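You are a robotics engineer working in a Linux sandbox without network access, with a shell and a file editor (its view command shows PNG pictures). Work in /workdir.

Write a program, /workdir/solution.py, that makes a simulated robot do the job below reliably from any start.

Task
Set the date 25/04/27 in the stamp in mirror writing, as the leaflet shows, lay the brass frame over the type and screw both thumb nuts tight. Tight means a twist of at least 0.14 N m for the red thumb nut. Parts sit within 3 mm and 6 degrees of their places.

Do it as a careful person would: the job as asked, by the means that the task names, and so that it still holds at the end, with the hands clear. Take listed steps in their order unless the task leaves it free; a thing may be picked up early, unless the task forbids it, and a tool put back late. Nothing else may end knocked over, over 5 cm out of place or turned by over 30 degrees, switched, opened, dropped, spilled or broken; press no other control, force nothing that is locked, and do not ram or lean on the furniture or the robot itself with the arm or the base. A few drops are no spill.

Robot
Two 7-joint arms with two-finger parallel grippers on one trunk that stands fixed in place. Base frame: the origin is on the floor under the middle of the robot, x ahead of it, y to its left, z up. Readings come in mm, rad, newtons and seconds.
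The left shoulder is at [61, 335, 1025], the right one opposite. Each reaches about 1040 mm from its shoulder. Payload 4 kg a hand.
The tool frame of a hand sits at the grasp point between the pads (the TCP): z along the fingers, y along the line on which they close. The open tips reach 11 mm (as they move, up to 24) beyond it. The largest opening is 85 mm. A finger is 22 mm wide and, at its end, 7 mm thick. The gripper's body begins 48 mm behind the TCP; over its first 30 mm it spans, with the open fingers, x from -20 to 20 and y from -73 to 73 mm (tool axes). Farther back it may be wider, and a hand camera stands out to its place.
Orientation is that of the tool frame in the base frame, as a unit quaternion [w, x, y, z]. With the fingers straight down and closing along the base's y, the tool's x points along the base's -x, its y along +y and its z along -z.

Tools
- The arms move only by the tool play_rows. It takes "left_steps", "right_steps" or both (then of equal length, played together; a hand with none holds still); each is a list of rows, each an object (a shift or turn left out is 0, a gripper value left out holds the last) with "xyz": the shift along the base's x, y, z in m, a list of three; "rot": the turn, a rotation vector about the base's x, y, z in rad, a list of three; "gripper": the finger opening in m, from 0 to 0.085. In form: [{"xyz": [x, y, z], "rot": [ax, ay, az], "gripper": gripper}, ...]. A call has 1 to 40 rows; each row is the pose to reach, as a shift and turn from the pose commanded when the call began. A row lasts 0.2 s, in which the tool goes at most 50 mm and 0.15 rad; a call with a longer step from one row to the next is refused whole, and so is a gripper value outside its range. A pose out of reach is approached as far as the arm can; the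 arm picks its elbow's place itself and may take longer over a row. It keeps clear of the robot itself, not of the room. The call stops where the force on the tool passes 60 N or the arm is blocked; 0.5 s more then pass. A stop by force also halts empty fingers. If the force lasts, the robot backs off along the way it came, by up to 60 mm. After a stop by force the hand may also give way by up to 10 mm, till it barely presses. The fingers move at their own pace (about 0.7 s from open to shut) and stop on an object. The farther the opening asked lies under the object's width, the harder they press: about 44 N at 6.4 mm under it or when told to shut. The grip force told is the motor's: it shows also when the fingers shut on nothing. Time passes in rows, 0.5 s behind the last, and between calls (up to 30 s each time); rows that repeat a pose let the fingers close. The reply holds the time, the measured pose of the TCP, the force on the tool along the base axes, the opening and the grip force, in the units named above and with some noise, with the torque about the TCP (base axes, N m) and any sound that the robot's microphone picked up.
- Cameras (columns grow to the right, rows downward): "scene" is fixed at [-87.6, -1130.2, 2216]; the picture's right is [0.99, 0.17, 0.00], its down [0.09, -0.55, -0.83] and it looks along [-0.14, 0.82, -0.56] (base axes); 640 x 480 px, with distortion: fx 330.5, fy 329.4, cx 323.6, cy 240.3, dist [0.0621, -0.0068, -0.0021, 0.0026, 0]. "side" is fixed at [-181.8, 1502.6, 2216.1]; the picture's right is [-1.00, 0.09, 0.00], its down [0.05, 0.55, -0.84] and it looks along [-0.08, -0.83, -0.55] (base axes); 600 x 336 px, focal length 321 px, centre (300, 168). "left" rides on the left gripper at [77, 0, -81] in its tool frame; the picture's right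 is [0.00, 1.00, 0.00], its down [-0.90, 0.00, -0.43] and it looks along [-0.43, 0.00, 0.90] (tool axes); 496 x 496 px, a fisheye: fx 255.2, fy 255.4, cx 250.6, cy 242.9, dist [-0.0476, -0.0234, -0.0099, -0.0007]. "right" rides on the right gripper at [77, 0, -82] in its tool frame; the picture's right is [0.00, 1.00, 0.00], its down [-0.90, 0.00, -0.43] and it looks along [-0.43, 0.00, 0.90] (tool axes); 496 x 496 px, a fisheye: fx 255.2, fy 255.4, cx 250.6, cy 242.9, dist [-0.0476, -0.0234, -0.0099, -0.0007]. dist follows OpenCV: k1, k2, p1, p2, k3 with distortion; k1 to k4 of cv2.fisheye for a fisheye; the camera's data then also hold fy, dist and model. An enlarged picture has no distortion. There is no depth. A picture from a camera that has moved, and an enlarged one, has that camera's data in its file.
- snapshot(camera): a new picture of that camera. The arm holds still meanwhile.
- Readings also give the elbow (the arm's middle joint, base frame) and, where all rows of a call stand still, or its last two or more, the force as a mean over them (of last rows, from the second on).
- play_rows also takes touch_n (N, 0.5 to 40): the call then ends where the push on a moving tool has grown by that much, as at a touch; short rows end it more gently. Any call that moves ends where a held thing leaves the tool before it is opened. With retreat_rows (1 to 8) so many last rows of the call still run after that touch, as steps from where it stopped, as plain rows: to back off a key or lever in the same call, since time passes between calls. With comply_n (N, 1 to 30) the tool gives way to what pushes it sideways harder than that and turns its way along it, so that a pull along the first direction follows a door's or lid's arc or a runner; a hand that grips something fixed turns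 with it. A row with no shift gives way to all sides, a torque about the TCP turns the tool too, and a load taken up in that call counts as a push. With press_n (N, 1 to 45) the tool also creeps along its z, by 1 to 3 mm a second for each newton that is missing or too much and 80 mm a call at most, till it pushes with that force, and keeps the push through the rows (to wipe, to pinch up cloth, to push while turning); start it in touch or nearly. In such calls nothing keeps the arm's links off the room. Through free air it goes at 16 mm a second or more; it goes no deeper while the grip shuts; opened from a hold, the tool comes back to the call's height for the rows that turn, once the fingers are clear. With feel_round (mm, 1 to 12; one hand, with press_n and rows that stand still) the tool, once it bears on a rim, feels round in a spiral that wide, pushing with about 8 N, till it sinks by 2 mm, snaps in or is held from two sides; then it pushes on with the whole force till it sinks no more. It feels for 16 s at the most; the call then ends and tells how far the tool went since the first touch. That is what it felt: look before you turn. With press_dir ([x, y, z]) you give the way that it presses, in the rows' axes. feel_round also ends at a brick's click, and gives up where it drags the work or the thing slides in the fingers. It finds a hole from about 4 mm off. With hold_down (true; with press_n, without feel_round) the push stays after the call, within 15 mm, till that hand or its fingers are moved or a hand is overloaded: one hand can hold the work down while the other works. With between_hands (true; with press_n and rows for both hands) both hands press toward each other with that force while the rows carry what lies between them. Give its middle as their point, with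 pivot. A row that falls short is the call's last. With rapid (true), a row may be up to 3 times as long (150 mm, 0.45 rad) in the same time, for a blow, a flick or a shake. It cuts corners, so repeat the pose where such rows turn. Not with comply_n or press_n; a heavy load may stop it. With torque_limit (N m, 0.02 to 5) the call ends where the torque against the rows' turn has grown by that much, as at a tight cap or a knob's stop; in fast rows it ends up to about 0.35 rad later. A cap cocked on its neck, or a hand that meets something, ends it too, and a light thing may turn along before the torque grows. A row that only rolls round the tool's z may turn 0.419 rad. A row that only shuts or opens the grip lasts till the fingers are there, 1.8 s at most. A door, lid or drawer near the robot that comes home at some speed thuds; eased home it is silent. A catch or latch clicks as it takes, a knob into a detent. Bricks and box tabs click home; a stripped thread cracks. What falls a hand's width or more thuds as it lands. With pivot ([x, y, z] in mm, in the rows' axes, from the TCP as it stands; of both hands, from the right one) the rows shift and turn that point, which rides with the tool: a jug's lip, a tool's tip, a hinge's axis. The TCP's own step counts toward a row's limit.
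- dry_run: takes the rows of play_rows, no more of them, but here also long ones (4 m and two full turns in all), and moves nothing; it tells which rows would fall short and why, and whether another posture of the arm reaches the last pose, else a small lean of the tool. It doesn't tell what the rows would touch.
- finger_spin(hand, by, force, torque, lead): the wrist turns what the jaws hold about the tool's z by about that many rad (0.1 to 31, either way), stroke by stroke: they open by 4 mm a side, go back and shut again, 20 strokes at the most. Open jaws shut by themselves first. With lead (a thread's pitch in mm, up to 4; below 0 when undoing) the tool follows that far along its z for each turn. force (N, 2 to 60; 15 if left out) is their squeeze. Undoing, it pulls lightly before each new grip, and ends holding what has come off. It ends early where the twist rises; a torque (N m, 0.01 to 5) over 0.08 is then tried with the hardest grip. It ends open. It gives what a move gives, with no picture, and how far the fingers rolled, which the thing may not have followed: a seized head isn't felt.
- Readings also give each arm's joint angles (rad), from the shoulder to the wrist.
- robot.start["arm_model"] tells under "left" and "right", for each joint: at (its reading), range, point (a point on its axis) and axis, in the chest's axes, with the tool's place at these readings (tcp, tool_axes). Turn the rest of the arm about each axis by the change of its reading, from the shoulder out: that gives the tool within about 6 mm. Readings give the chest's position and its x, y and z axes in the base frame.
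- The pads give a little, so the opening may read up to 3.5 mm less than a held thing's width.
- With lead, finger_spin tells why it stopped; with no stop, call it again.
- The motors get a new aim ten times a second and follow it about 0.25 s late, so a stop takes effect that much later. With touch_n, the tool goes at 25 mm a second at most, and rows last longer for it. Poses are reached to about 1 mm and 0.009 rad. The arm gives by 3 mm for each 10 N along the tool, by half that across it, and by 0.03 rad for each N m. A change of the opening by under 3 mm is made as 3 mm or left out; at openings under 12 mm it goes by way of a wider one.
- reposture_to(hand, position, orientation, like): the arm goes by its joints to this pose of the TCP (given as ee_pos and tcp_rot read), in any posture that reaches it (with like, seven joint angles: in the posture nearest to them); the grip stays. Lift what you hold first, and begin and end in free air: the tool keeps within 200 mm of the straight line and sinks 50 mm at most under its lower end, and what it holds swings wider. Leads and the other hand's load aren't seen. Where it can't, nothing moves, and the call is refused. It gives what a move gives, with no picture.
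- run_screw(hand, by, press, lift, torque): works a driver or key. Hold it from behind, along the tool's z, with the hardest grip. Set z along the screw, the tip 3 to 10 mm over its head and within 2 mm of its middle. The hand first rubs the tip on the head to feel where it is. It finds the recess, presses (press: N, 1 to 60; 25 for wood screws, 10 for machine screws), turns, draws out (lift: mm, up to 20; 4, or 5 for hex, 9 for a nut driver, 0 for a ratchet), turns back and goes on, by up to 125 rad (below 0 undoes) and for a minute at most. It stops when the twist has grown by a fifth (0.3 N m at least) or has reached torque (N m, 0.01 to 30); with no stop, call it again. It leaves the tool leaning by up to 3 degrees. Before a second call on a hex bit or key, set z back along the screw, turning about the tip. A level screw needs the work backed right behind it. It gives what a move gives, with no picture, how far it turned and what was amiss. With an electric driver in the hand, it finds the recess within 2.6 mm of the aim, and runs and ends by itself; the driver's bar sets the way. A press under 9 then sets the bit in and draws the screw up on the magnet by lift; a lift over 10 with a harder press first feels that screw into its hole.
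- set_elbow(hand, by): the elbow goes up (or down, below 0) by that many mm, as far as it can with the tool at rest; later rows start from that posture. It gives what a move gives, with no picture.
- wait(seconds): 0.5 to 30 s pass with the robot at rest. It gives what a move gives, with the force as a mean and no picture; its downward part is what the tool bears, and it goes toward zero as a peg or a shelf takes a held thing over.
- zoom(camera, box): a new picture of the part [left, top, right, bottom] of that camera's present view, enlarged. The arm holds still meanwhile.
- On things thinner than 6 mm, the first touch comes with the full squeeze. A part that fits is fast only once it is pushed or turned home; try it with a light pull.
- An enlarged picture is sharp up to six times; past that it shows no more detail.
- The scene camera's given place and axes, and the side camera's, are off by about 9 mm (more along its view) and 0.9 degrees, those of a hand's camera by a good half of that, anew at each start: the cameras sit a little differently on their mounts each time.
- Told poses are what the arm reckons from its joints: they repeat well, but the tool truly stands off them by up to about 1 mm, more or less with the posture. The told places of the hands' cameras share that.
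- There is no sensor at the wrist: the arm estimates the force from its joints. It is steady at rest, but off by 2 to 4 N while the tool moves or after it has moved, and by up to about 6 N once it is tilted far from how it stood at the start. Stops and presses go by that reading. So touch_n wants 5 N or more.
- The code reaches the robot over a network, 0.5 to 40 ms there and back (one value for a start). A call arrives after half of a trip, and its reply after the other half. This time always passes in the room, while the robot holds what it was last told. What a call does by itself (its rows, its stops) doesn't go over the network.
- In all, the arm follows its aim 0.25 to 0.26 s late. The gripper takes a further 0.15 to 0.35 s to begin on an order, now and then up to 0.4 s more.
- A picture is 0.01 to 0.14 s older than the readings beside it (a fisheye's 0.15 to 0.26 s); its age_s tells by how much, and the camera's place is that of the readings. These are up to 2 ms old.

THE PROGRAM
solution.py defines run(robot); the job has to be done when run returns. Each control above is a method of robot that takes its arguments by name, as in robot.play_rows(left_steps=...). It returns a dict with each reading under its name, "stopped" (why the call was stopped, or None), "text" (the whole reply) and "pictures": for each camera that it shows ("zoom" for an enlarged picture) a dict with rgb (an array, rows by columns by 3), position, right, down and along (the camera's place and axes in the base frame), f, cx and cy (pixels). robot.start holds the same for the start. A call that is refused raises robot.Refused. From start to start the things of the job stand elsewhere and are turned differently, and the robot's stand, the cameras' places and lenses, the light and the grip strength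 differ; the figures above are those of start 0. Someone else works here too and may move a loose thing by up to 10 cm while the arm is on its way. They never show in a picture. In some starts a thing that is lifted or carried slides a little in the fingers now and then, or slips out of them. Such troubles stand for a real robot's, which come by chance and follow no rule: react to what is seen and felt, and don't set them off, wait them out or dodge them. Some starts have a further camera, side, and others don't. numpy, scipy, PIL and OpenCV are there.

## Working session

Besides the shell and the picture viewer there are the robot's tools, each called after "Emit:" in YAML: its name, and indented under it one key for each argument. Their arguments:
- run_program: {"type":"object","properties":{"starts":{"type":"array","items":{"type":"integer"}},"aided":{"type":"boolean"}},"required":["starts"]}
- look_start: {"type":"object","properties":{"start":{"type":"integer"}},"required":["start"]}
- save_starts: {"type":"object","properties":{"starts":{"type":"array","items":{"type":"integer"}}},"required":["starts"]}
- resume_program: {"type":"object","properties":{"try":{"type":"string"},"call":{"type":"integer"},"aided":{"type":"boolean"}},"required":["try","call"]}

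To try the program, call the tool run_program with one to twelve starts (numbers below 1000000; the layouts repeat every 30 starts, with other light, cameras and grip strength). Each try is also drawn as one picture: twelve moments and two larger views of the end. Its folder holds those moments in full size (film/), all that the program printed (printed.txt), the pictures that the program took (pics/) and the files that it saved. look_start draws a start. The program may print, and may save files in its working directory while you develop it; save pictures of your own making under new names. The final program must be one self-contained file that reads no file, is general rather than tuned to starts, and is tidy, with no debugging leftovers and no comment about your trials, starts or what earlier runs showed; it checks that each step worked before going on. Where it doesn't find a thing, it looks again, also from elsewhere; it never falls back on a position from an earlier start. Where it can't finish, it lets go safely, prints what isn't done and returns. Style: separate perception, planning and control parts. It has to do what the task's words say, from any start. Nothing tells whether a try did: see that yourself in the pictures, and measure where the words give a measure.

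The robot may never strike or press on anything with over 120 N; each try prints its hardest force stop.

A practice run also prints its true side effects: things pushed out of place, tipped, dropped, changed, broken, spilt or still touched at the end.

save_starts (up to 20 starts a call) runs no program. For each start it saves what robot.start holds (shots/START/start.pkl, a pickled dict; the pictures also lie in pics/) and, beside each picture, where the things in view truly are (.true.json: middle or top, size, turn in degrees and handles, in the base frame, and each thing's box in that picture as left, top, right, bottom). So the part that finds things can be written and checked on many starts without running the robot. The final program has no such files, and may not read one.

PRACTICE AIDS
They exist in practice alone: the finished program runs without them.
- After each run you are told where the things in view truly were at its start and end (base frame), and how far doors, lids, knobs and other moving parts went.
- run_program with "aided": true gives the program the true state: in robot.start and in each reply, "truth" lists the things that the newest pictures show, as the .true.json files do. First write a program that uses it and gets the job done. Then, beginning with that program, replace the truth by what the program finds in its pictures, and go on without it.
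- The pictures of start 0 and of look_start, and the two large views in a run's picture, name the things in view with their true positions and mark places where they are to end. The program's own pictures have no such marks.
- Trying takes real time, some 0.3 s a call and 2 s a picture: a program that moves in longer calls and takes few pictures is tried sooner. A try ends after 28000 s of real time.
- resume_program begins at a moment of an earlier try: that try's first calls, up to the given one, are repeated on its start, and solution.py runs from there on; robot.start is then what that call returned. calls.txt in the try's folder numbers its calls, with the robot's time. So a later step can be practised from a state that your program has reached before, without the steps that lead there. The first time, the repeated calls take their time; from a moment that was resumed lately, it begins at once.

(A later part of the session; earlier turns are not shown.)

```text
truly, at the start (base frame, mm): date stamp holder middle [715.0, -58.0, 745.0], turned -129.0 degrees; zero type middle [722.0, 367.0, 744.0], turned -98.0 degrees; two type middle [712.0, 292.0, 744.0], turned -98.0 degrees; two type middle [707.0, 254.0, 744.0], turned -98.0 degrees; four type middle [696.0, 179.0, 744.0], turned -98.0 degrees; five type middle [667.0, 375.0, 744.0], turned -98.0 degrees; seven type middle [661.0, 337.0, 744.0], turned -98.0 degrees; slash type middle [651.0, 262.0, 744.0], turned -98.0 degrees; slash type middle [646.0, 224.0, 744.0], turned -98.0 degrees; brass clamp frame middle [567.0, -26.0, 732.0], turned -80.0 degrees; red thumb nut middle [579.0, 155.0, 726.0], turned -19.0 degrees; red thumb nut middle [781.0, 168.0, 726.0], turned 160.0 degrees; eight type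 middle [656.0, 299.0, 744.0], turned -98.0 degrees; type rack middle [682.0, 277.0, 726.0], turned -98.0 degrees; three type middle [702.0, 217.0, 744.0], turned -98.0 degrees; one type middle [717.0, 330.0, 744.0], turned -98.0 degrees
truly, at the end (base frame, mm): date stamp holder middle [715.0, -58.0, 745.0], turned -129.0 degrees; zero type middle [722.0, 367.0, 744.0], turned -98.0 degrees; two type middle [712.0, 292.0, 744.0], turned -98.0 degrees; two type middle [707.0, 254.0, 744.0], turned -98.0 degrees; four type middle [696.0, 179.0, 744.0], turned -98.0 degrees; five type middle [667.0, 375.0, 744.0], turned -98.0 degrees; seven type middle [661.0, 337.0, 744.0], turned -98.0 degrees; slash type middle [651.0, 262.0, 744.0], turned -98.0 degrees; slash type middle [646.0, 224.0, 744.0], turned -98.0 degrees; brass clamp frame middle [567.0, -26.0, 732.0], turned -80.0 degrees; red thumb nut middle [579.0, 155.0, 726.0], turned -19.0 degrees; red thumb nut middle [781.0, 168.0, 726.0], turned 160.0 degrees; three type middle [702.0, 217.0, 744.0], turned -98.0 degrees; eight type middle [656.0, 299.0, 744.0], turned -98.0 degrees; type rack middle [682.0, 277.0, 726.0], turned -98.0 degrees; one type middle [717.0, 330.0, 744.0], turned -98.0 degrees
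.4, 0.3, 0.3] T=[-0.07, -0.36, 0.04] w=85.3 g=0.0 j=[-0.17, 0.62, -0.44, 1.36, 0.27, 1.22, 0.08] 
  #3 t=14.8 play_rows {'left_steps': 16} p=[609.7, 294.9, 930.0] F=[-1.3, 1.2, -1.3] T=[-0.29, -0.25, 0.05] w=85.3 g=0.1 j=[0.09, 0.66, 0.04, 1.29, -0.03, 1.19, -1.6] 
  #4 snapshot {'camera': 'left'}
  #5 t=16.7 play_rows {'left_steps': 7} p=[607.9, 104.9, 929.3] F=[-1.0, -0.7, -0.5] T=[0.09, -0.33, 0.03] w=85.3 g=0.0 j=[0.4, 0.76, 0.03, 1.09, -0.02, 1.28, -1.93] 
  #6 snapshot {'camera': 'left'}
  #7 zoom {'camera': 'left', 'box': [93, 267, 183, 396]}
  #8 zoom {'camera': 'left', 'box': [317, 267, 407, 396]}
  #9 t=18.8 play_rows {'left_steps': 7} p=[601.6, -82.8, 929.6] F=[-1.1, 0.9, -0.6] T=[-0.13, -0.22, 0.09] w=85.3 g=0.1 j=[0.66, 1.06, 0.06, 0.48, -0.05, 1.6, -2.19] 
  #10 snapshot {'camera': 'left'}
  #11 t=20.6 play_rows {'left_steps': 6} p=[567.2, -25.4, 825.3] F=[-1.2, 0.5, -0.6] T=[-0.01, -0.23, 0.13] w=85.3 g=0.1 j=[0.64, 0.93, 0.06, 1.1, -0.06, 1.11, -2.32] 
  #12 zoom {'camera': 'left', 'box': [204, 80, 294, 343]}
  #13 t=22.6 play_rows {'left_steps': 7} p=[578.9, 155.4, 822.1] F=[-1.7, -0.8, -1.2] T=[0.12, -0.36, 0.07] w=85.3 g=0.1 j=[0.32, 0.78, -0.0, 1.44, 0.0, 0.91, -1.88] 
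  #14 zoom {'camera': 'left', 'box': [207, 198, 292, 272]}
  #15 t=24.7 play_rows {'left_steps': 7} p=[750.0, 174.9, 821.7] F=[-1.4, -0.6, -2.3] T=[0.06, -0.27, 0.05] w=85.3 g=0.0 j=[0.22, 1.22, 0.03, 0.47, -0.03, 1.45, -1.77] 
  #16 zoom {'camera': 'left', 'box': [251, 207, 334, 279]}
  #17 t=27.0 play_rows {'left_steps': 8} p=[666.4, -29.3, 833.1] F=[-1.0, 1.0, -0.7] T=[-0.14, -0.15, 0.1] w=85.3 g=0.0 j=[0.52, 1.2, -0.04, 0.48, 0.04, 1.46, -1.43] 
  #18 zoom {'camera': 'left', 'box': [278, 65, 375, 345]}
  #19 t=29.4 play_rows {'left_steps': 9} p=[674.9, 227.6, 888.6] F=[-0.3, 0.1, -1.5] T=[0.03, -0.18, 0.02] w=85.3 g=0.2 j=[0.17, 0.88, 0.01, 1.0, -0.01, 1.26, -1.59] 
  #20 zoom {'camera': 'left', 'box': [180, 36, 319, 287]}
  #21 zoom {'camera': 'left', 'box': [179, 36, 320, 175]}
  #22 zoom {'camera': 'left', 'box': [178, 152, 321, 287]}
  #23 dry_run every row is in reach
  #24 dry_run every row is in reach
  #25 dry_run every row is in reach
  #26 dry_run every row is in reach
  #27 dry_run every row is in reach
  #28 dry_run left hand would fall short: row 1 (row 1: joint 4 at its end (1 is at the shoulder); short by 12.0 mm and 0.0 rad; no clear posture reaches the last pose from here; it does with the tool turned by [-0.035, -0.262, 0.0] rad about the base axes)

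start 47: the program ran to its end; ended at 19 s after 27 calls; force stops 0; side effects: none; picture: runs/010_start47/film.png
truly, at the start (base frame, mm): date stamp holder middle [591.0, 395.0, 745.0], turned -15.0 degrees; zero type middle [248.0, 635.0, 744.0], turned -51.0 degrees; two type middle [296.0, 576.0, 744.0], turned -51.0 degrees; two type middle [320.0, 547.0, 744.0], turned -51.0 degrees; four type middle [369.0, 488.0, 744.0], turned -51.0 degrees; five type middle [205.0, 599.0, 744.0], turned -51.0 degrees; seven type middle [229.0, 570.0, 744.0], turned -51.0 degrees; slash type middle [277.0, 511.0, 744.0], turned -51.0 degrees; slash type middle [301.0, 482.0, 744.0], turned -51.0 degrees; brass clamp frame middle [469.0, 356.0, 732.0], turned -45.0 degrees; red thumb nut middle [456.0, 465.0, 726.0], turned 152.0 degrees; red thumb nut middle [465.0, 531.0, 726.0], turned 143.0 degrees; three type middle [345.0, 518.0, 744.0], turned -51.0 degrees; date stamp leaflet middle [556.0, 755.0, 853.0], turned -45.0 degrees; frame rest middle [469.0, 356.0, 725.0], turned -45.0 degrees; type rack middle [287.0, 544.0, 726.0], turned -51.0 degrees
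truly, at the end (base frame, mm): date stamp holder middle [591.0, 395.0, 745.0], turned -15.0 degrees; zero type middle [248.0, 635.0, 744.0], turned -51.0 degrees; two type middle [296.0, 576.0, 744.0], turned -51.0 degrees; two type middle [320.0, 547.0, 744.0], turned -51.0 degrees; four type middle [369.0, 488.0, 744.0], turned -51.0 degrees; five type middle [205.0, 599.0, 744.0], turned -51.0 degrees; seven type middle [229.0, 570.0, 744.0], turned -51.0 degrees; slash type middle [277.0, 511.0, 744.0], turned -51.0 degrees; slash type middle [301.0, 482.0, 744.0], turned -51.0 degrees; brass clamp frame middle [469.0, 356.0, 732.0], turned -45.0 degrees; red thumb nut middle [456.0, 465.0, 726.0], turned 152.0 degrees; red thumb nut middle [465.0, 531.0, 726.0], turned 143.0 degrees; three type middle [345.0, 518.0, 744.0], turned -51.0 degrees; eight type middle [253.0, 541.0, 744.0], turned -51.0 degrees; type rack middle [287.0, 544.0, 726.0], turned -51.0 degrees; one type middle [272.0, 606.0, 744.0], turned -51.0 degrees
 F=[1.2, 0.3, -0.2] T=[-0.06, 0.08, 0.15] w=85.3 g=0.0 j=[0.88, -0.02, -0.02, 1.79, -0.0, 1.37, 2.24] 
  #2 t=5.2 play_rows {'left_steps': 8} p=[286.5, 563.6, 930.1] F=[0.5, 0.1, -0.3] T=[-0.03, -0.01, -0.13] w=85.3 g=0.1 j=[-0.32, 0.21, 0.58, 2.07, -0.15, 0.9, -1.36] 
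  #3 snapshot {'camera': 'left'}
  #4 t=7.2 play_rows {'left_steps': 7} p=[419.4, 427.5, 929.8] F=[0.3, 3.0, -0.3] T=[-0.49, -0.16, -0.18] w=85.3 g=0.0 j=[0.05, 0.3, 0.41, 1.93, -0.15, 0.94, -1.91] 
  #5 snapshot {'camera': 'left'}
  #6 zoom {'camera': 'left', 'box': [93, 266, 183, 395]}
  #7 zoom {'camera': 'left', 'box': [317, 266, 407, 395]}
  #8 t=9.2 play_rows {'left_steps': 7} p=[550.5, 290.9, 929.8] F=[0.1, 1.9, -0.3] T=[-0.16, -0.11, -0.11] w=85.3 g=0.1 j=[0.3, 0.54, 0.35, 1.54, -0.2, 1.1, -2.25] 
  #9 snapshot {'camera': 'left'}
  #10 t=10.9 play_rows {'left_steps': 6} p=[469.0, 355.7, 825.1] F=[1.1, -0.6, 0.3] T=[0.02, 0.2, -0.19] w=85.3 g=0.0 j=[0.16, 0.56, 0.32, 1.95, -0.26, 0.68, -2.03] 
  #11 zoom {'camera': 'left', 'box': [205, 79, 295, 342]}
  #12 t=12.5 play_rows {'left_steps': 5} p=[456.1, 465.3, 822.3] F=[-0.1, 0.5, -1.1] T=[-0.19, -0.11, -0.15] w=85.3 g=0.1 j=[-0.14, 0.57, 0.28, 1.92, -0.25, 0.68, -1.77] 
  #13 zoom {'camera': 'left', 'box': [207, 196, 293, 270]}
  #14 t=13.8 play_rows {'left_steps': 4} p=[465.0, 531.1, 822.2] F=[0.2, 0.4, -1.3] T=[-0.1, 0.01, -0.13] w=85.3 g=0.1 j=[-0.27, 0.63, 0.29, 1.81, -0.26, 0.74, -1.65] 
  #15 zoom {'camera': 'left', 'box': [207, 196, 293, 270]}
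  #16 t=15.8 play_rows {'left_steps': 7} p=[591.8, 394.6, 833.7] F=[0.2, -0.5, -0.2] T=[0.16, -0.05, 0.04] w=85.3 g=0.1 j=[0.13, 0.77, 0.44, 1.49, -0.38, 0.96, -2.46] 
  #17 zoom {'camera': 'left', 'box': [203, 74, 299, 349]}
  #18 t=18.4 play_rows {'left_steps': 10} p=[318.2, 505.1, 889.1] F=[1.2, 0.1, -0.6] T=[0.04, 0.0, -0.01] w=85.3 g=0.1 j=[-0.26, 0.25, 0.41, 2.18, -0.15, 0.74, -1.48] 
  #19 zoom {'camera': 'left', 'box': [180, 36, 318, 287]}
  #20 zoom {'camera': 'left', 'box': [180, 36, 319, 176]}
  #21 zoom {'camera': 'left', 'box': [178, 153, 321, 287]}
  #22 dry_run every row is in reach
  #23 dry_run every row is in reach
  #24 dry_run every row is in reach
  #25 dry_run every row is in reach
  #26 dry_run every row is in reach
  #27 dry_run left hand would fall short: row 1 (row 1: joint 4 at its end (1 is at the shoulder); short by 9.0 mm and 0.0 rad; no clear posture reaches the last pose from here; it does with the tool turned by [0.157, -0.209, 0.0] rad about the base axes)

start 50: the program ran to its end; ended at 23 s after 28 calls; force stops 0; side effects: none; picture: runs/010_start50/film.png
truly, at the start (base frame, mm): date stamp holder middle [660.0, -379.0, 745.0], turned -143.0 degrees; zero type middle [678.0, -192.0, 744.0], turned -130.0 degrees; two type middle [629.0, -251.0, 744.0], turned -130.0 degrees; two type middle [605.0, -280.0, 744.0], turned -130.0 degrees; four type middle [557.0, -339.0, 744.0], turned -130.0 degrees; five type middle [635.0, -157.0, 744.0], turned -130.0 degrees; seven type middle [611.0, -186.0, 744.0], turned -130.0 degrees; slash type middle [562.0, -245.0, 744.0], turned -130.0 degrees; slash type middle [538.0, -274.0, 744.0], turned -130.0 degrees; brass clamp frame middle [399.0, -430.0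, 732.0], turned -128.0 degrees; red thumb nut middle [368.0, -372.0, 726.0], turned 26.0 degrees; red thumb nut middle [565.0, -476.0, 726.0], turned -8.0 degrees; drinking water tap middle [449.0, 138.0, 807.0], turned to 0.0 degrees (shut 0.0, open 25.0); mailer leaflet middle [475.0, -821.0, 853.0], turned 45.0 degrees; frame rest middle [399.0, -430.0, 725.0], turned -128.0 degrees; eight type middle [586.0, -215.0, 744.0], turned -130.0 degrees
truly, at the end (base frame, mm): date stamp holder middle [660.0, -379.0, 745.0], turned -143.0 degrees; zero type middle [678.0, -192.0, 744.0], turned -130.0 degrees; two type middle [629.0, -251.0, 744.0], turned -130.0 degrees; two type middle [605.0, -280.0, 744.0], turned -130.0 degrees; four type middle [557.0, -339.0, 744.0], turned -130.0 degrees; five type middle [635.0, -157.0, 744.0], turned -130.0 degrees; seven type middle [611.0, -186.0, 744.0], turned -130.0 degrees; slash type middle [562.0, -245.0, 744.0], turned -130.0 degrees; slash type middle [538.0, -274.0, 744.0], turned -130.0 degrees; brass clamp frame middle [399.0, -430.0, 732.0], turned -128.0 degrees; red thumb nut middle [368.0, -372.0, 726.0], turned 26.0 degrees; red thumb nut middle [565.0, -476.0, 726.0], turned -8.0 degrees; three type middle [581.0, -310.0, 744.0], turned -130.0 degrees; eight type middle [586.0, -215.0, 744.0], turned -130.0 degrees; type rack middle [596.0, -248.0, 726.0], turned -130.0 degrees; one type middle [654.0, -222.0, 744.0], turned -130.0 degrees
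truly, parts that move: drinking water tap turns from 0 (shut) to 25 (open) degrees: 0 at the start, 0 to 0 on the way, 0 at the end
03, -0.05, -0.17] w=85.2 g=0.0 j=[-0.18, 0.51, -0.23, 1.47, 0.13, 1.17, -0.35] 
  #3 t=10.3 play_rows {'right_steps': 10} p=[589.5, -246.0, 929.9] F=[0.1, 0.6, 0.1] T=[-0.17, 0.06, -0.06] w=85.2 g=0.1 j=[-0.1, 0.68, -0.47, 1.34, 0.32, 1.2, 0.42] 
  #4 snapshot {'camera': 'right'}
  #5 t=12.2 play_rows {'right_steps': 7} p=[458.7, -383.8, 930.3] F=[-1.0, 0.1, -0.4] T=[-0.12, 0.03, -0.21] w=85.2 g=0.1 j=[-0.51, 0.4, -0.5, 1.82, 0.23, 0.98, 0.71] 
  #6 snapshot {'camera': 'right'}
  #7 zoom {'camera': 'right', 'box': [95, 267, 184, 396]}
  #8 zoom {'camera': 'right', 'box': [317, 267, 407, 395]}
  #9 t=14.2 play_rows {'right_steps': 7} p=[327.5, -521.3, 930.6] F=[-0.7, 1.9, 0.8] T=[-0.25, 0.02, -0.04] w=85.2 g=0.1 j=[-1.03, 0.24, -0.49, 2.03, 0.14, 0.9, 1.28] 
  #10 snapshot {'camera': 'right'}
  #11 t=15.9 play_rows {'right_steps': 6} p=[399.0, -429.9, 824.6] F=[-0.1, 0.2, 0.7] T=[-0.15, 0.02, -0.14] w=85.2 g=0.1 j=[-0.59, 0.5, -0.41, 2.11, 0.36, 0.59, 0.84] 
  #12 zoom {'camera': 'right', 'box': [205, 79, 295, 343]}
  #13 t=17.2 play_rows {'right_steps': 4} p=[367.9, -372.0, 821.8] F=[0.0, -0.7, 0.9] T=[0.01, 0.17, -0.02] w=85.2 g=0.0 j=[-0.43, 0.44, -0.37, 2.25, 0.33, 0.5, 0.61] 
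  #14 zoom {'camera': 'right', 'box': [208, 198, 294, 271]}
  #15 t=19.4 play_rows {'right_steps': 8} p=[565.1, -476.0, 821.8] F=[0.4, -0.2, 0.4] T=[0.07, 0.11, 0.01] w=85.2 g=0.0 j=[-0.49, 0.78, -0.36, 1.51, 0.32, 0.91, 0.84] 
  #16 zoom {'camera': 'right', 'box': [208, 198, 293, 271]}
  #17 t=21.1 play_rows {'right_steps': 6} p=[660.1, -378.9, 833.8] F=[-0.6, 0.9, 1.2] T=[-0.1, 0.21, -0.12] w=85.2 g=0.1 j=[-0.22, 0.91, -0.3, 1.18, 0.26, 1.1, 0.56] 
  #18 zoom {'camera': 'right', 'box': [202, 77, 298, 350]}
  #19 t=22.8 play_rows {'right_steps': 6} p=[563.6, -287.0, 889.0] F=[-1.5, -1.0, -0.2] T=[0.12, -0.07, -0.19] w=85.2 g=0.0 j=[-0.17, 0.65, -0.41, 1.52, 0.29, 1.02, 0.55] 
  #20 zoom {'camera': 'right', 'box': [181, 37, 318, 287]}
  #21 zoom {'camera': 'right', 'box': [180, 37, 320, 175]}
  #22 zoom {'camera': 'right', 'box': [179, 153, 321, 287]}
  #23 dry_run every row is in reach
  #24 dry_run every row is in reach
  #25 dry_run every row is in reach
  #26 dry_run every row is in reach
  #27 dry_run every row is in reach
  #28 dry_run right hand would fall short: row 1 (row 1: joint 4 at its end (1 is at the shoulder); short by 9.0 mm and 0.0 rad; no clear posture reaches the last pose from here; it does with the tool turned by [0.017, -0.262, 0.0] rad about the base axes)

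start 53: the program ran to its end; ended at 25 s after 28 calls; force stops 0; side effects: none; picture: runs/010_start53/film.png
truly, at the start (base frame, mm): date stamp holder middle [708.0, -401.0, 745.0], turned -153.0 degrees; zero type middle [716.0, -249.0, 744.0], turned -139.0 degrees; two type middle [659.0, -299.0, 744.0], turned -139.0 degrees; two type middle [630.0, -324.0, 744.0], turned -139.0 degrees; four type middle [573.0, -374.0, 744.0], turned -139.0 degrees; five type middle [680.0, -207.0, 744.0], turned -139.0 degrees; seven type middle [651.0, -232.0, 744.0], turned -139.0 degrees; slash type middle [594.0, -281.0, 744.0], turned -139.0 degrees; slash type middle [565.0, -306.0, 744.0], turned -139.0 degrees; brass clamp frame middle [398.0, -495.0, 732.0], turned -129.0 degrees; red thumb nut middle [563.0, -589.0, 726.0], turned 152.0 degrees; red thumb nut middle [476.0, -371.0, 726.0], turned -12.0 degrees; drinking water tap middle [484.0, 103.0, 807.0], turned to 0.0 degrees (shut 0.0, open 25.0); eight type middle [622.0, -257.0, 744.0], turned -139.0 degrees; type rack middle [626.0, -290.0, 726.0], turned -139.0 degrees; one type middle [688.0, -274.0, 744.0], turned -139.0 degrees
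truly, at the end (base frame, mm): date stamp holder middle [708.0, -401.0, 745.0], turned -153.0 degrees; zero type middle [716.0, -249.0, 744.0], turned -139.0 degrees; two type middle [659.0, -299.0, 744.0], turned -139.0 degrees; two type middle [630.0, -324.0, 744.0], turned -139.0 degrees; four type middle [573.0, -374.0, 744.0], turned -139.0 degrees; five type middle [680.0, -207.0, 744.0], turned -139.0 degrees; seven type middle [651.0, -232.0, 744.0], turned -139.0 degrees; slash type middle [594.0, -281.0, 744.0], turned -139.0 degrees; slash type middle [565.0, -306.0, 744.0], turned -139.0 degrees; brass clamp frame middle [398.0, -495.0, 732.0], turned -129.0 degrees; red thumb nut middle [563.0, -589.0, 726.0], turned 152.0 degrees; red thumb nut middle [476.0, -371.0, 726.0], turned -12.0 degrees; three type middle [602.0, -349.0, 744.0], turned -139.0 degrees; eight type middle [622.0, -257.0, 744.0], turned -139.0 degrees; type rack middle [626.0, -290.0, 726.0], turned -139.0 degrees; one type middle [688.0, -274.0, 744.0], turned -139.0 degrees
truly, parts that move: drinking water tap turns from 0 (shut) to 25 (open) degrees: 0 at the start, 0 to 0 on the way, 0 at the end
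7] T=[0.17, 0.09, -0.07] w=85.2 g=0.0 j=[-0.22, 0.61, -0.23, 1.31, 0.14, 1.24, -0.31] 
  #3 t=11.1 play_rows {'right_steps': 10} p=[642.6, -289.8, 930.0] F=[0.1, -1.2, 0.8] T=[0.16, -0.07, -0.06] w=85.2 g=0.0 j=[-0.14, 0.79, -0.45, 1.12, 0.33, 1.3, 0.5] 
  #4 snapshot {'camera': 'right'}
  #5 t=13.0 play_rows {'right_steps': 7} p=[507.1, -423.1, 929.9] F=[1.9, -1.2, 0.8] T=[0.22, 0.26, -0.04] w=85.2 g=0.1 j=[-0.55, 0.52, -0.52, 1.64, 0.28, 1.06, 0.73] 
  #6 snapshot {'camera': 'right'}
  #7 zoom {'camera': 'right', 'box': [95, 268, 184, 396]}
  #8 zoom {'camera': 'right', 'box': [317, 267, 406, 396]}
  #9 t=15.0 play_rows {'right_steps': 7} p=[372.3, -557.2, 929.9] F=[0.7, 0.6, 0.8] T=[0.0, 0.14, -0.1] w=85.2 g=0.0 j=[-1.01, 0.37, -0.5, 1.87, 0.22, 0.96, 1.19] 
  #10 snapshot {'camera': 'right'}
  #11 t=16.7 play_rows {'right_steps': 6} p=[397.8, -494.8, 825.0] F=[1.3, -1.4, 1.9] T=[0.28, 0.3, -0.03] w=85.2 g=0.0 j=[-0.78, 0.54, -0.43, 2.04, 0.37, 0.63, 0.99] 
  #12 zoom {'camera': 'right', 'box': [205, 81, 295, 344]}
  #13 t=18.6 play_rows {'right_steps': 7} p=[562.7, -589.2, 821.7] F=[0.5, 0.2, 1.3] T=[-0.01, 0.06, -0.11] w=85.2 g=0.0 j=[-0.69, 0.87, -0.4, 1.35, 0.36, 1.0, 1.0] 
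  #14 zoom {'camera': 'right', 'box': [208, 198, 293, 271]}
  #15 t=20.7 play_rows {'right_steps': 8} p=[475.4, -371.3, 821.7] F=[1.5, -0.8, 1.9] T=[0.13, 0.23, -0.04] w=85.2 g=0.0 j=[-0.36, 0.61, -0.38, 1.91, 0.34, 0.69, 0.56] 
  #16 zoom {'camera': 'right', 'box': [208, 197, 294, 271]}
  #17 t=22.8 play_rows {'right_steps': 8} p=[707.6, -400.7, 833.2] F=[1.1, 0.1, -0.2] T=[-0.14, 0.17, -0.08] w=85.2 g=0.0 j=[-0.21, 1.03, -0.27, 0.9, 0.24, 1.24, 0.46] 
  #18 zoom {'camera': 'right', 'box': [203, 77, 299, 350]}
  #19 t=24.6 play_rows {'right_steps': 6} p=[588.3, -323.4, 889.3] F=[1.6, -0.5, 1.6] T=[0.19, 0.2, -0.17] w=85.2 g=0.1 j=[-0.21, 0.7, -0.38, 1.43, 0.28, 1.07, 0.49] 
  #20 zoom {'camera': 'right', 'box': [181, 36, 319, 287]}
  #21 zoom {'camera': 'right', 'box': [181, 36, 320, 175]}
  #22 zoom {'camera': 'right', 'box': [179, 152, 321, 287]}
  #23 dry_run every row is in reach
  #24 dry_run every row is in reach
  #25 dry_run every row is in reach
  #26 dry_run every row is in reach
  #27 dry_run every row is in reach
  #28 dry_run right hand would fall short: row 1 (row 1: joint 4 at its end (1 is at the shoulder); short by 9.0 mm and 0.0 rad; no clear posture reaches the last pose from here; it does with the tool turned by [-0.017, -0.262, 0.0] rad about the base axes)

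start 57: the program ran to its end; ended at 26 s after 27 calls; force stops 0; side effects: none; picture: runs/010_start57/film.png
truly, at the start (base frame, mm): date stamp holder middle [702.0, 30.0, 745.0], turned -123.0 degrees; zero type middle [668.0, 480.0, 744.0], turned -85.0 degrees; two type middle [675.0, 404.0, 744.0], turned -85.0 degrees; two type middle [679.0, 366.0, 744.0], turned -85.0 degrees; four type middle [686.0, 290.0, 744.0], turned -85.0 degrees; five type middle [613.0, 474.0, 744.0], turned -85.0 degrees; seven type middle [616.0, 437.0, 744.0], turned -85.0 degrees; slash type middle [623.0, 361.0, 744.0], turned -85.0 degrees; slash type middle [627.0, 323.0, 744.0], turned -85.0 degrees; brass clamp frame middle [571.0, 88.0, 732.0], turned -96.0 degrees; red thumb nut middle [758.0, 268.0, 726.0], turned -97.0 degrees; red thumb nut middle [541.0, 408.0, 726.0], turned -129.0 degrees; eight type middle [620.0, 399.0, 744.0], turned -85.0 degrees; frame rest middle [571.0, 88.0, 725.0], turned -96.0 degrees; one type middle [672.0, 442.0, 744.0], turned -85.0 degrees; drinking water tap middle [220.0, 565.0, 807.0], turned to 0.0 degrees (shut 0.0, open 25.0)
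truly, at the end (base frame, mm): date stamp holder middle [702.0, 30.0, 745.0], turned -123.0 degrees; zero type middle [668.0, 480.0, 744.0], turned -85.0 degrees; two type middle [675.0, 404.0, 744.0], turned -85.0 degrees; two type middle [679.0, 366.0, 744.0], turned -85.0 degrees; four type middle [686.0, 290.0, 744.0], turned -85.0 degrees; five type middle [613.0, 474.0, 744.0], turned -85.0 degrees; seven type middle [616.0, 437.0, 744.0], turned -85.0 degrees; slash type middle [623.0, 361.0, 744.0], turned -85.0 degrees; slash type middle [627.0, 323.0, 744.0], turned -85.0 degrees; brass clamp frame middle [571.0, 88.0, 732.0], turned -96.0 degrees; red thumb nut middle [758.0, 268.0, 726.0], turned -97.0 degrees; three type middle [682.0, 328.0, 744.0], turned -85.0 degrees; eight type middle [620.0, 399.0, 744.0], turned -85.0 degrees; type rack middle [649.0, 382.0, 726.0], turned -85.0 degrees; one type middle [672.0, 442.0, 744.0], turned -85.0 degrees; date stamp leaflet middle [929.0, 330.0, 853.0], turned -90.0 degrees
truly, parts that move: drinking water tap turns from 0 (shut) to 25 (open) degrees: 0 at the start, 0 to 0 on the way, 0 at the end
 F=[-0.9, 1.3, -1.2] T=[-0.22, -0.16, -0.05] w=85.3 g=0.1 j=[-0.54, -0.02, -0.2, 1.78, -0.0, 1.37, 2.69] 
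  #2 t=9.1 play_rows {'left_steps': 14} p=[609.7, 396.8, 929.7] F=[0.4, -0.8, 0.3] T=[0.1, 0.15, 0.01] w=85.3 g=0.0 j=[0.21, 0.72, 0.63, 1.29, -0.42, 1.26, -1.13] 
  #3 snapshot {'camera': 'left'}
  #4 t=11.1 play_rows {'left_steps': 7} p=[607.7, 206.4, 930.0] F=[1.9, -0.1, 0.1] T=[-0.04, 0.35, -0.09] w=85.3 g=0.0 j=[0.55, 0.74, 0.64, 1.25, -0.44, 1.28, -1.47] 
  #5 snapshot {'camera': 'left'}
  #6 zoom {'camera': 'left', 'box': [93, 267, 183, 396]}
  #7 zoom {'camera': 'left', 'box': [316, 266, 406, 396]}
  #8 t=13.1 play_rows {'left_steps': 7} p=[605.1, 16.6, 929.9] F=[-1.2, -0.6, -1.0] T=[0.02, -0.23, -0.17] w=85.3 g=0.0 j=[0.75, 0.9, 0.61, 0.92, -0.47, 1.44, -1.84] 
  #9 snapshot {'camera': 'left'}
  #10 t=14.8 play_rows {'left_steps': 6} p=[570.6, 88.2, 825.0] F=[-0.1, 0.1, -0.3] T=[-0.14, 0.05, -0.07] w=85.3 g=0.1 j=[0.74, 0.87, 0.57, 1.37, -0.5, 1.05, -1.54] 
  #11 zoom {'camera': 'left', 'box': [205, 79, 296, 342]}
  #12 t=17.2 play_rows {'left_steps': 9} p=[758.2, 267.9, 821.6] F=[1.1, 0.1, -0.3] T=[-0.12, 0.17, -0.08] w=85.3 g=0.1 j=[0.22, 1.2, 0.56, 0.56, -0.52, 1.45, -1.49] 
  #13 zoom {'camera': 'left', 'box': [206, 198, 292, 271]}
  #14 t=19.6 play_rows {'left_steps': 9} p=[540.8, 407.4, 821.4] F=[2.9, -0.6, -1.1] T=[0.15, 0.41, -0.06] w=85.3 g=0.1 j=[0.2, 0.73, 0.57, 1.69, -0.49, 0.87, -0.98] 
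  #15 zoom {'camera': 'left', 'box': [207, 197, 293, 271]}
  #16 t=22.8 play_rows {'left_steps': 13} p=[698.8, 31.9, 832.9] F=[1.3, -0.4, -2.2] T=[0.01, 0.25, -0.04] w=85.3 g=0.1 j=[0.53, 1.21, 0.45, 0.49, -0.43, 1.49, -1.31] 
  #17 zoom {'camera': 'left', 'box': [207, 75, 303, 350]}
  #18 t=25.4 play_rows {'left_steps': 10} p=[654.1, 332.3, 889.3] F=[1.1, -1.6, 0.0] T=[0.25, 0.13, -0.12] w=85.3 g=0.0 j=[0.28, 0.85, 0.6, 1.17, -0.46, 1.25, -1.35] 
  #19 zoom {'camera': 'left', 'box': [180, 36, 318, 287]}
  #20 zoom {'camera': 'left', 'box': [179, 36, 319, 175]}
  #21 zoom {'camera': 'left', 'box': [178, 152, 320, 287]}
  #22 dry_run every row is in reach
  #23 dry_run every row is in reach
  #24 dry_run every row is in reach
  #25 dry_run every row is in reach
  #26 dry_run every row is in reach
  #27 dry_run left hand would fall short: row 1 (row 1: joint 4 at its end (1 is at the shoulder); short by 10.0 mm and 0.0 rad; no clear posture reaches the last pose from here; it does with the tool turned by [0.017, -0.262, 0.0] rad about the base axes)
```

```bash
cd /workdir; ls runs
```

```text
003_start0
004_start11
005_start11
006_start11
007_start11
008_start11
009_start11
010_start30
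010_start31
010_start33
010_start36
010_start39
010_start42
010_start44
010_start45
010_start47
010_start50
010_start53
010_start57
```

```bash
cd /workdir && ls -la . src runs && wc -l src/*.py && cat build.sh && cat src/a_parts.py
```

```text
.:
total 156
drwxr-xr-x  7 agent agent  4096 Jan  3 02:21 .
drwxr-xr-x 22 root  root   4096 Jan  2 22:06 ..
-rwxr-xr-x  1 agent agent   250 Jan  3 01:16 build.sh
-rw-r--r--  1 agent agent   176 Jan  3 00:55 cal11.npy
-rw-r--r--  1 agent agent   176 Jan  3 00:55 cal11b.npy
-rw-r--r--  1 agent agent  1365 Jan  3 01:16 dev.py
-rw-r--r--  1 agent agent  6264 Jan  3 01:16 exp1.py
-rw-r--r--  1 agent agent  1456 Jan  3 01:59 exp2.py
-rw-r--r--  1 agent agent  1904 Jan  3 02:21 exp3.py
-rw-r--r--  1 agent agent  2199 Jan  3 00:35 explib.py
-rw-r--r--  1 agent agent  1812 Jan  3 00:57 lay.py
-rw-r--r--  1 agent agent   564 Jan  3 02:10 lay2.py
-rw-r--r--  1 agent agent  2502 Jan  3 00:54 meas.py
-rw-r--r--  1 agent agent  3999 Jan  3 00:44 meas2.py
-rw-r--r--  1 agent agent   642 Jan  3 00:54 meas3.py
-rw-r--r--  1 agent agent  1507 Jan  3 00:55 meas4.py
-rw-r--r--  1 agent agent  1361 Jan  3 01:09 meas5.py
-rw-r--r--  1 agent agent   512 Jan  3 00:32 mont.py
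drwxr-xr-x  2 agent agent  4096 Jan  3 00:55 pics
-rw-r--r--  1 agent agent  1067 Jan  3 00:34 reach.py
drwxr-xr-x 21 agent agent  4096 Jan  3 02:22 runs
drwxr-xr-x 32 agent agent  4096 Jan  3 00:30 shots
-rw-r--r--  1 agent agent 34052 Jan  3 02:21 solution.py
drwxr-xr-x  2 agent agent  4096 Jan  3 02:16 src
drwxr-xr-x  3 agent agent  4096 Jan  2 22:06 start0
-rw-r--r--  1 agent agent  1569 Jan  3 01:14 t1.py
-rw-r--r--  1 agent agent   714 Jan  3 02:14 t2.py
-rw-r--r--  1 agent agent   475 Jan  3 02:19 t3.py
-rw-r--r--  1 agent agent   769 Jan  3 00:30 tab.py
-rw-r--r--  1 agent agent   547 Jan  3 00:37 zm.py

runs:
total 84
drwxr-xr-x 21 agent agent 4096 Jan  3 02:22 .
drwxr-xr-x  7 agent agent 4096 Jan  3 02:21 ..
drwxr-xr-x  4 agent agent 4096 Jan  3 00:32 003_start0
drwxr-xr-x  4 agent agent 4096 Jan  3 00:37 004_start11
drwxr-xr-x  4 agent agent 4096 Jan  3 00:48 005_start11
drwxr-xr-x  4 agent agent 4096 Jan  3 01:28 006_start11
drwxr-xr-x  4 agent agent 4096 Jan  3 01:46 007_start11
drwxr-xr-x  4 agent agent 4096 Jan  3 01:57 008_start11
drwxr-xr-x  4 agent agent 4096 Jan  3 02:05 009_start11
drwxr-xr-x  4 agent agent 4096 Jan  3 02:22 010_start30
drwxr-xr-x  4 agent agent 4096 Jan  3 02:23 010_start31
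drwxr-xr-x  4 agent agent 4096 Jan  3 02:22 010_start33
drwxr-xr-x  4 agent agent 4096 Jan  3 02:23 010_start36
drwxr-xr-x  4 agent agent 4096 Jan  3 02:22 010_start39
drwxr-xr-x  4 agent agent 4096 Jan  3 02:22 010_start42
drwxr-xr-x  4 agent agent 4096 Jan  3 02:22 010_start44
drwxr-xr-x  4 agent agent 4096 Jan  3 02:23 010_start45
drwxr-xr-x  4 agent agent 4096 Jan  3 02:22 010_start47
drwxr-xr-x  4 agent agent 4096 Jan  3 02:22 010_start50
drwxr-xr-x  4 agent agent 4096 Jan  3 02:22 010_start53
drwxr-xr-x  4 agent agent 4096 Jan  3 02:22 010_start57

src:
total 56
drwxr-xr-x 2 agent agent  4096 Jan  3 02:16 .
drwxr-xr-x 7 agent agent  4096 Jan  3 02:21 ..
-rw-r--r-- 1 agent agent  3067 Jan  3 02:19 a_parts.py
-rw-r--r-- 1 agent agent 13588 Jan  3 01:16 b_fit.py
-rw-r--r-- 1 agent agent  4925 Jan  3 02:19 c_find.py
-rw-r--r-- 1 agent agent  4547 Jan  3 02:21 e_plan.py
-rw-r--r-- 1 agent agent  4569 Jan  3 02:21 f_control.py
-rw-r--r-- 1 agent agent  1452 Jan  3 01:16 z_devtap.py
  100 src/a_parts.py
  276 src/b_fit.py
   94 src/c_find.py
  109 src/e_plan.py
  111 src/f_control.py
   26 src/z_devtap.py
  716 total
#!/bin/bash
# build.sh [experiment file]; FINAL=1 leaves out the logging tap
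cd /workdir
cat src/[a-h]_*.py $1 > solution.py
[ -z "$FINAL" ] && cat src/z_devtap.py >> solution.py
python3 -c "import ast;ast.parse(open('/workdir/solution.py').read())"
"""Sets a date in a stamp in mirror writing, lays the clamp frame on and tightens both thumb nuts.

The file has five parts: dimensions, perception, planning, control and the job's steps.
Lengths are in mm and angles in rad. A pose is a 4 x 4 matrix in the robot's base frame.
"""
import cv2
import numpy as np
from scipy.spatial.transform import Rotation

# ======================================================================================
# Dimensions and geometry
# ======================================================================================

DATE = "25/04/27"
TABLE_HEIGHT = 720.0      # nominal; the height that counts is measured
MAT_HALF = (299.0, 168.0)     # the part of the green mat that lies free in front of the leaflet

# Each part's origin is the middle of its top face, with x along its row or its length.
HOLDER_HEIGHT, HOLDER_HALF = 33.6, (104.0, 22.0)
POCKET_PITCH, POCKET_HALF, POCKET_DEPTH = 18.0, (7.57, 12.03), 9.5
STUD_X, STUD_HEIGHT = 89.0, 17.45
TYPE_HEIGHT, STEM_HEIGHT, STEM_HALF, FOOT_HALF = 31.0, 18.0, (7.0, 8.5), (7.0, 11.5)
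RACK_HALF, RACK_FLOOR = (118.0, 54.0), 8.0
FRAME_HALF, FRAME_THICKNESS, WINDOW_HALF, REST_HEIGHT = (104.0, 18.0), 5.0, (71.5, 9.5), 10.0
NUT_RADIUS, NUT_HEIGHT = 10.5, 12.0

FULL_OPENING = 85.0
PAD_HALF_WIDTH = 11.0
UP = np.array([0.0, 0.0, 1.0])
FINGERS_DOWN = np.diag([-1.0, 1.0, -1.0])


def tip_length(opening):
    """How far the finger tips reach beyond the TCP; they swing on 57.5 mm links."""
    return np.sqrt(57.5 ** 2 - (opening / 2 - 5.6) ** 2) - 33.0


def make_pose(position, rotation=np.eye(3)):
    pose = np.eye(4)
    pose[:3, :3], pose[:3, 3] = rotation, position
    return pose


def turn(vector):
    return Rotation.from_rotvec(vector).as_matrix()


def turn_vector(rotation):
    return Rotation.from_matrix(rotation).as_rotvec()


def level_pose(position, yaw=0.0):
    return make_pose(position, turn(UP * yaw))


def nudge(delta):
    """The pose for a shift (first three values) and a turn (last three)."""
    return make_pose(delta[:3], turn(delta[3:]))


def difference(pose, other):
    """The nudge that takes `pose` to `other`, in the axes of `pose`."""
    between = np.linalg.inv(pose) @ other
    return np.r_[between[:3, 3], turn_vector(between[:3, :3])]


def shifted(pose, by):
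    return make_pose(pose[:3, 3] + by, pose[:3, :3])


def transform(pose, points):
    return np.asarray(points, float) @ pose[:3, :3].T + pose[:3, 3]


def yaw_of(pose):
    return np.arctan2(pose[1, 0], pose[0, 0])


def wrap(angle, period=2 * np.pi):
    return (angle + period / 2) % period - period / 2


def heading(yaw):
    return np.array([np.cos(yaw), np.sin(yaw), 0.0])


def box_corners(low, high):
    return np.array([[x, y, z] for x in (low[0], high[0]) for y in (low[1], high[1])
                     for z in (low[2], high[2])], float)


def pocket_x(index):
    """Mirror writing runs from right to left, so the first character lies at the +x end."""
    return (3.5 - index) * POCKET_PITCH


class Trouble(Exception):
    """A step did not work out."""
```

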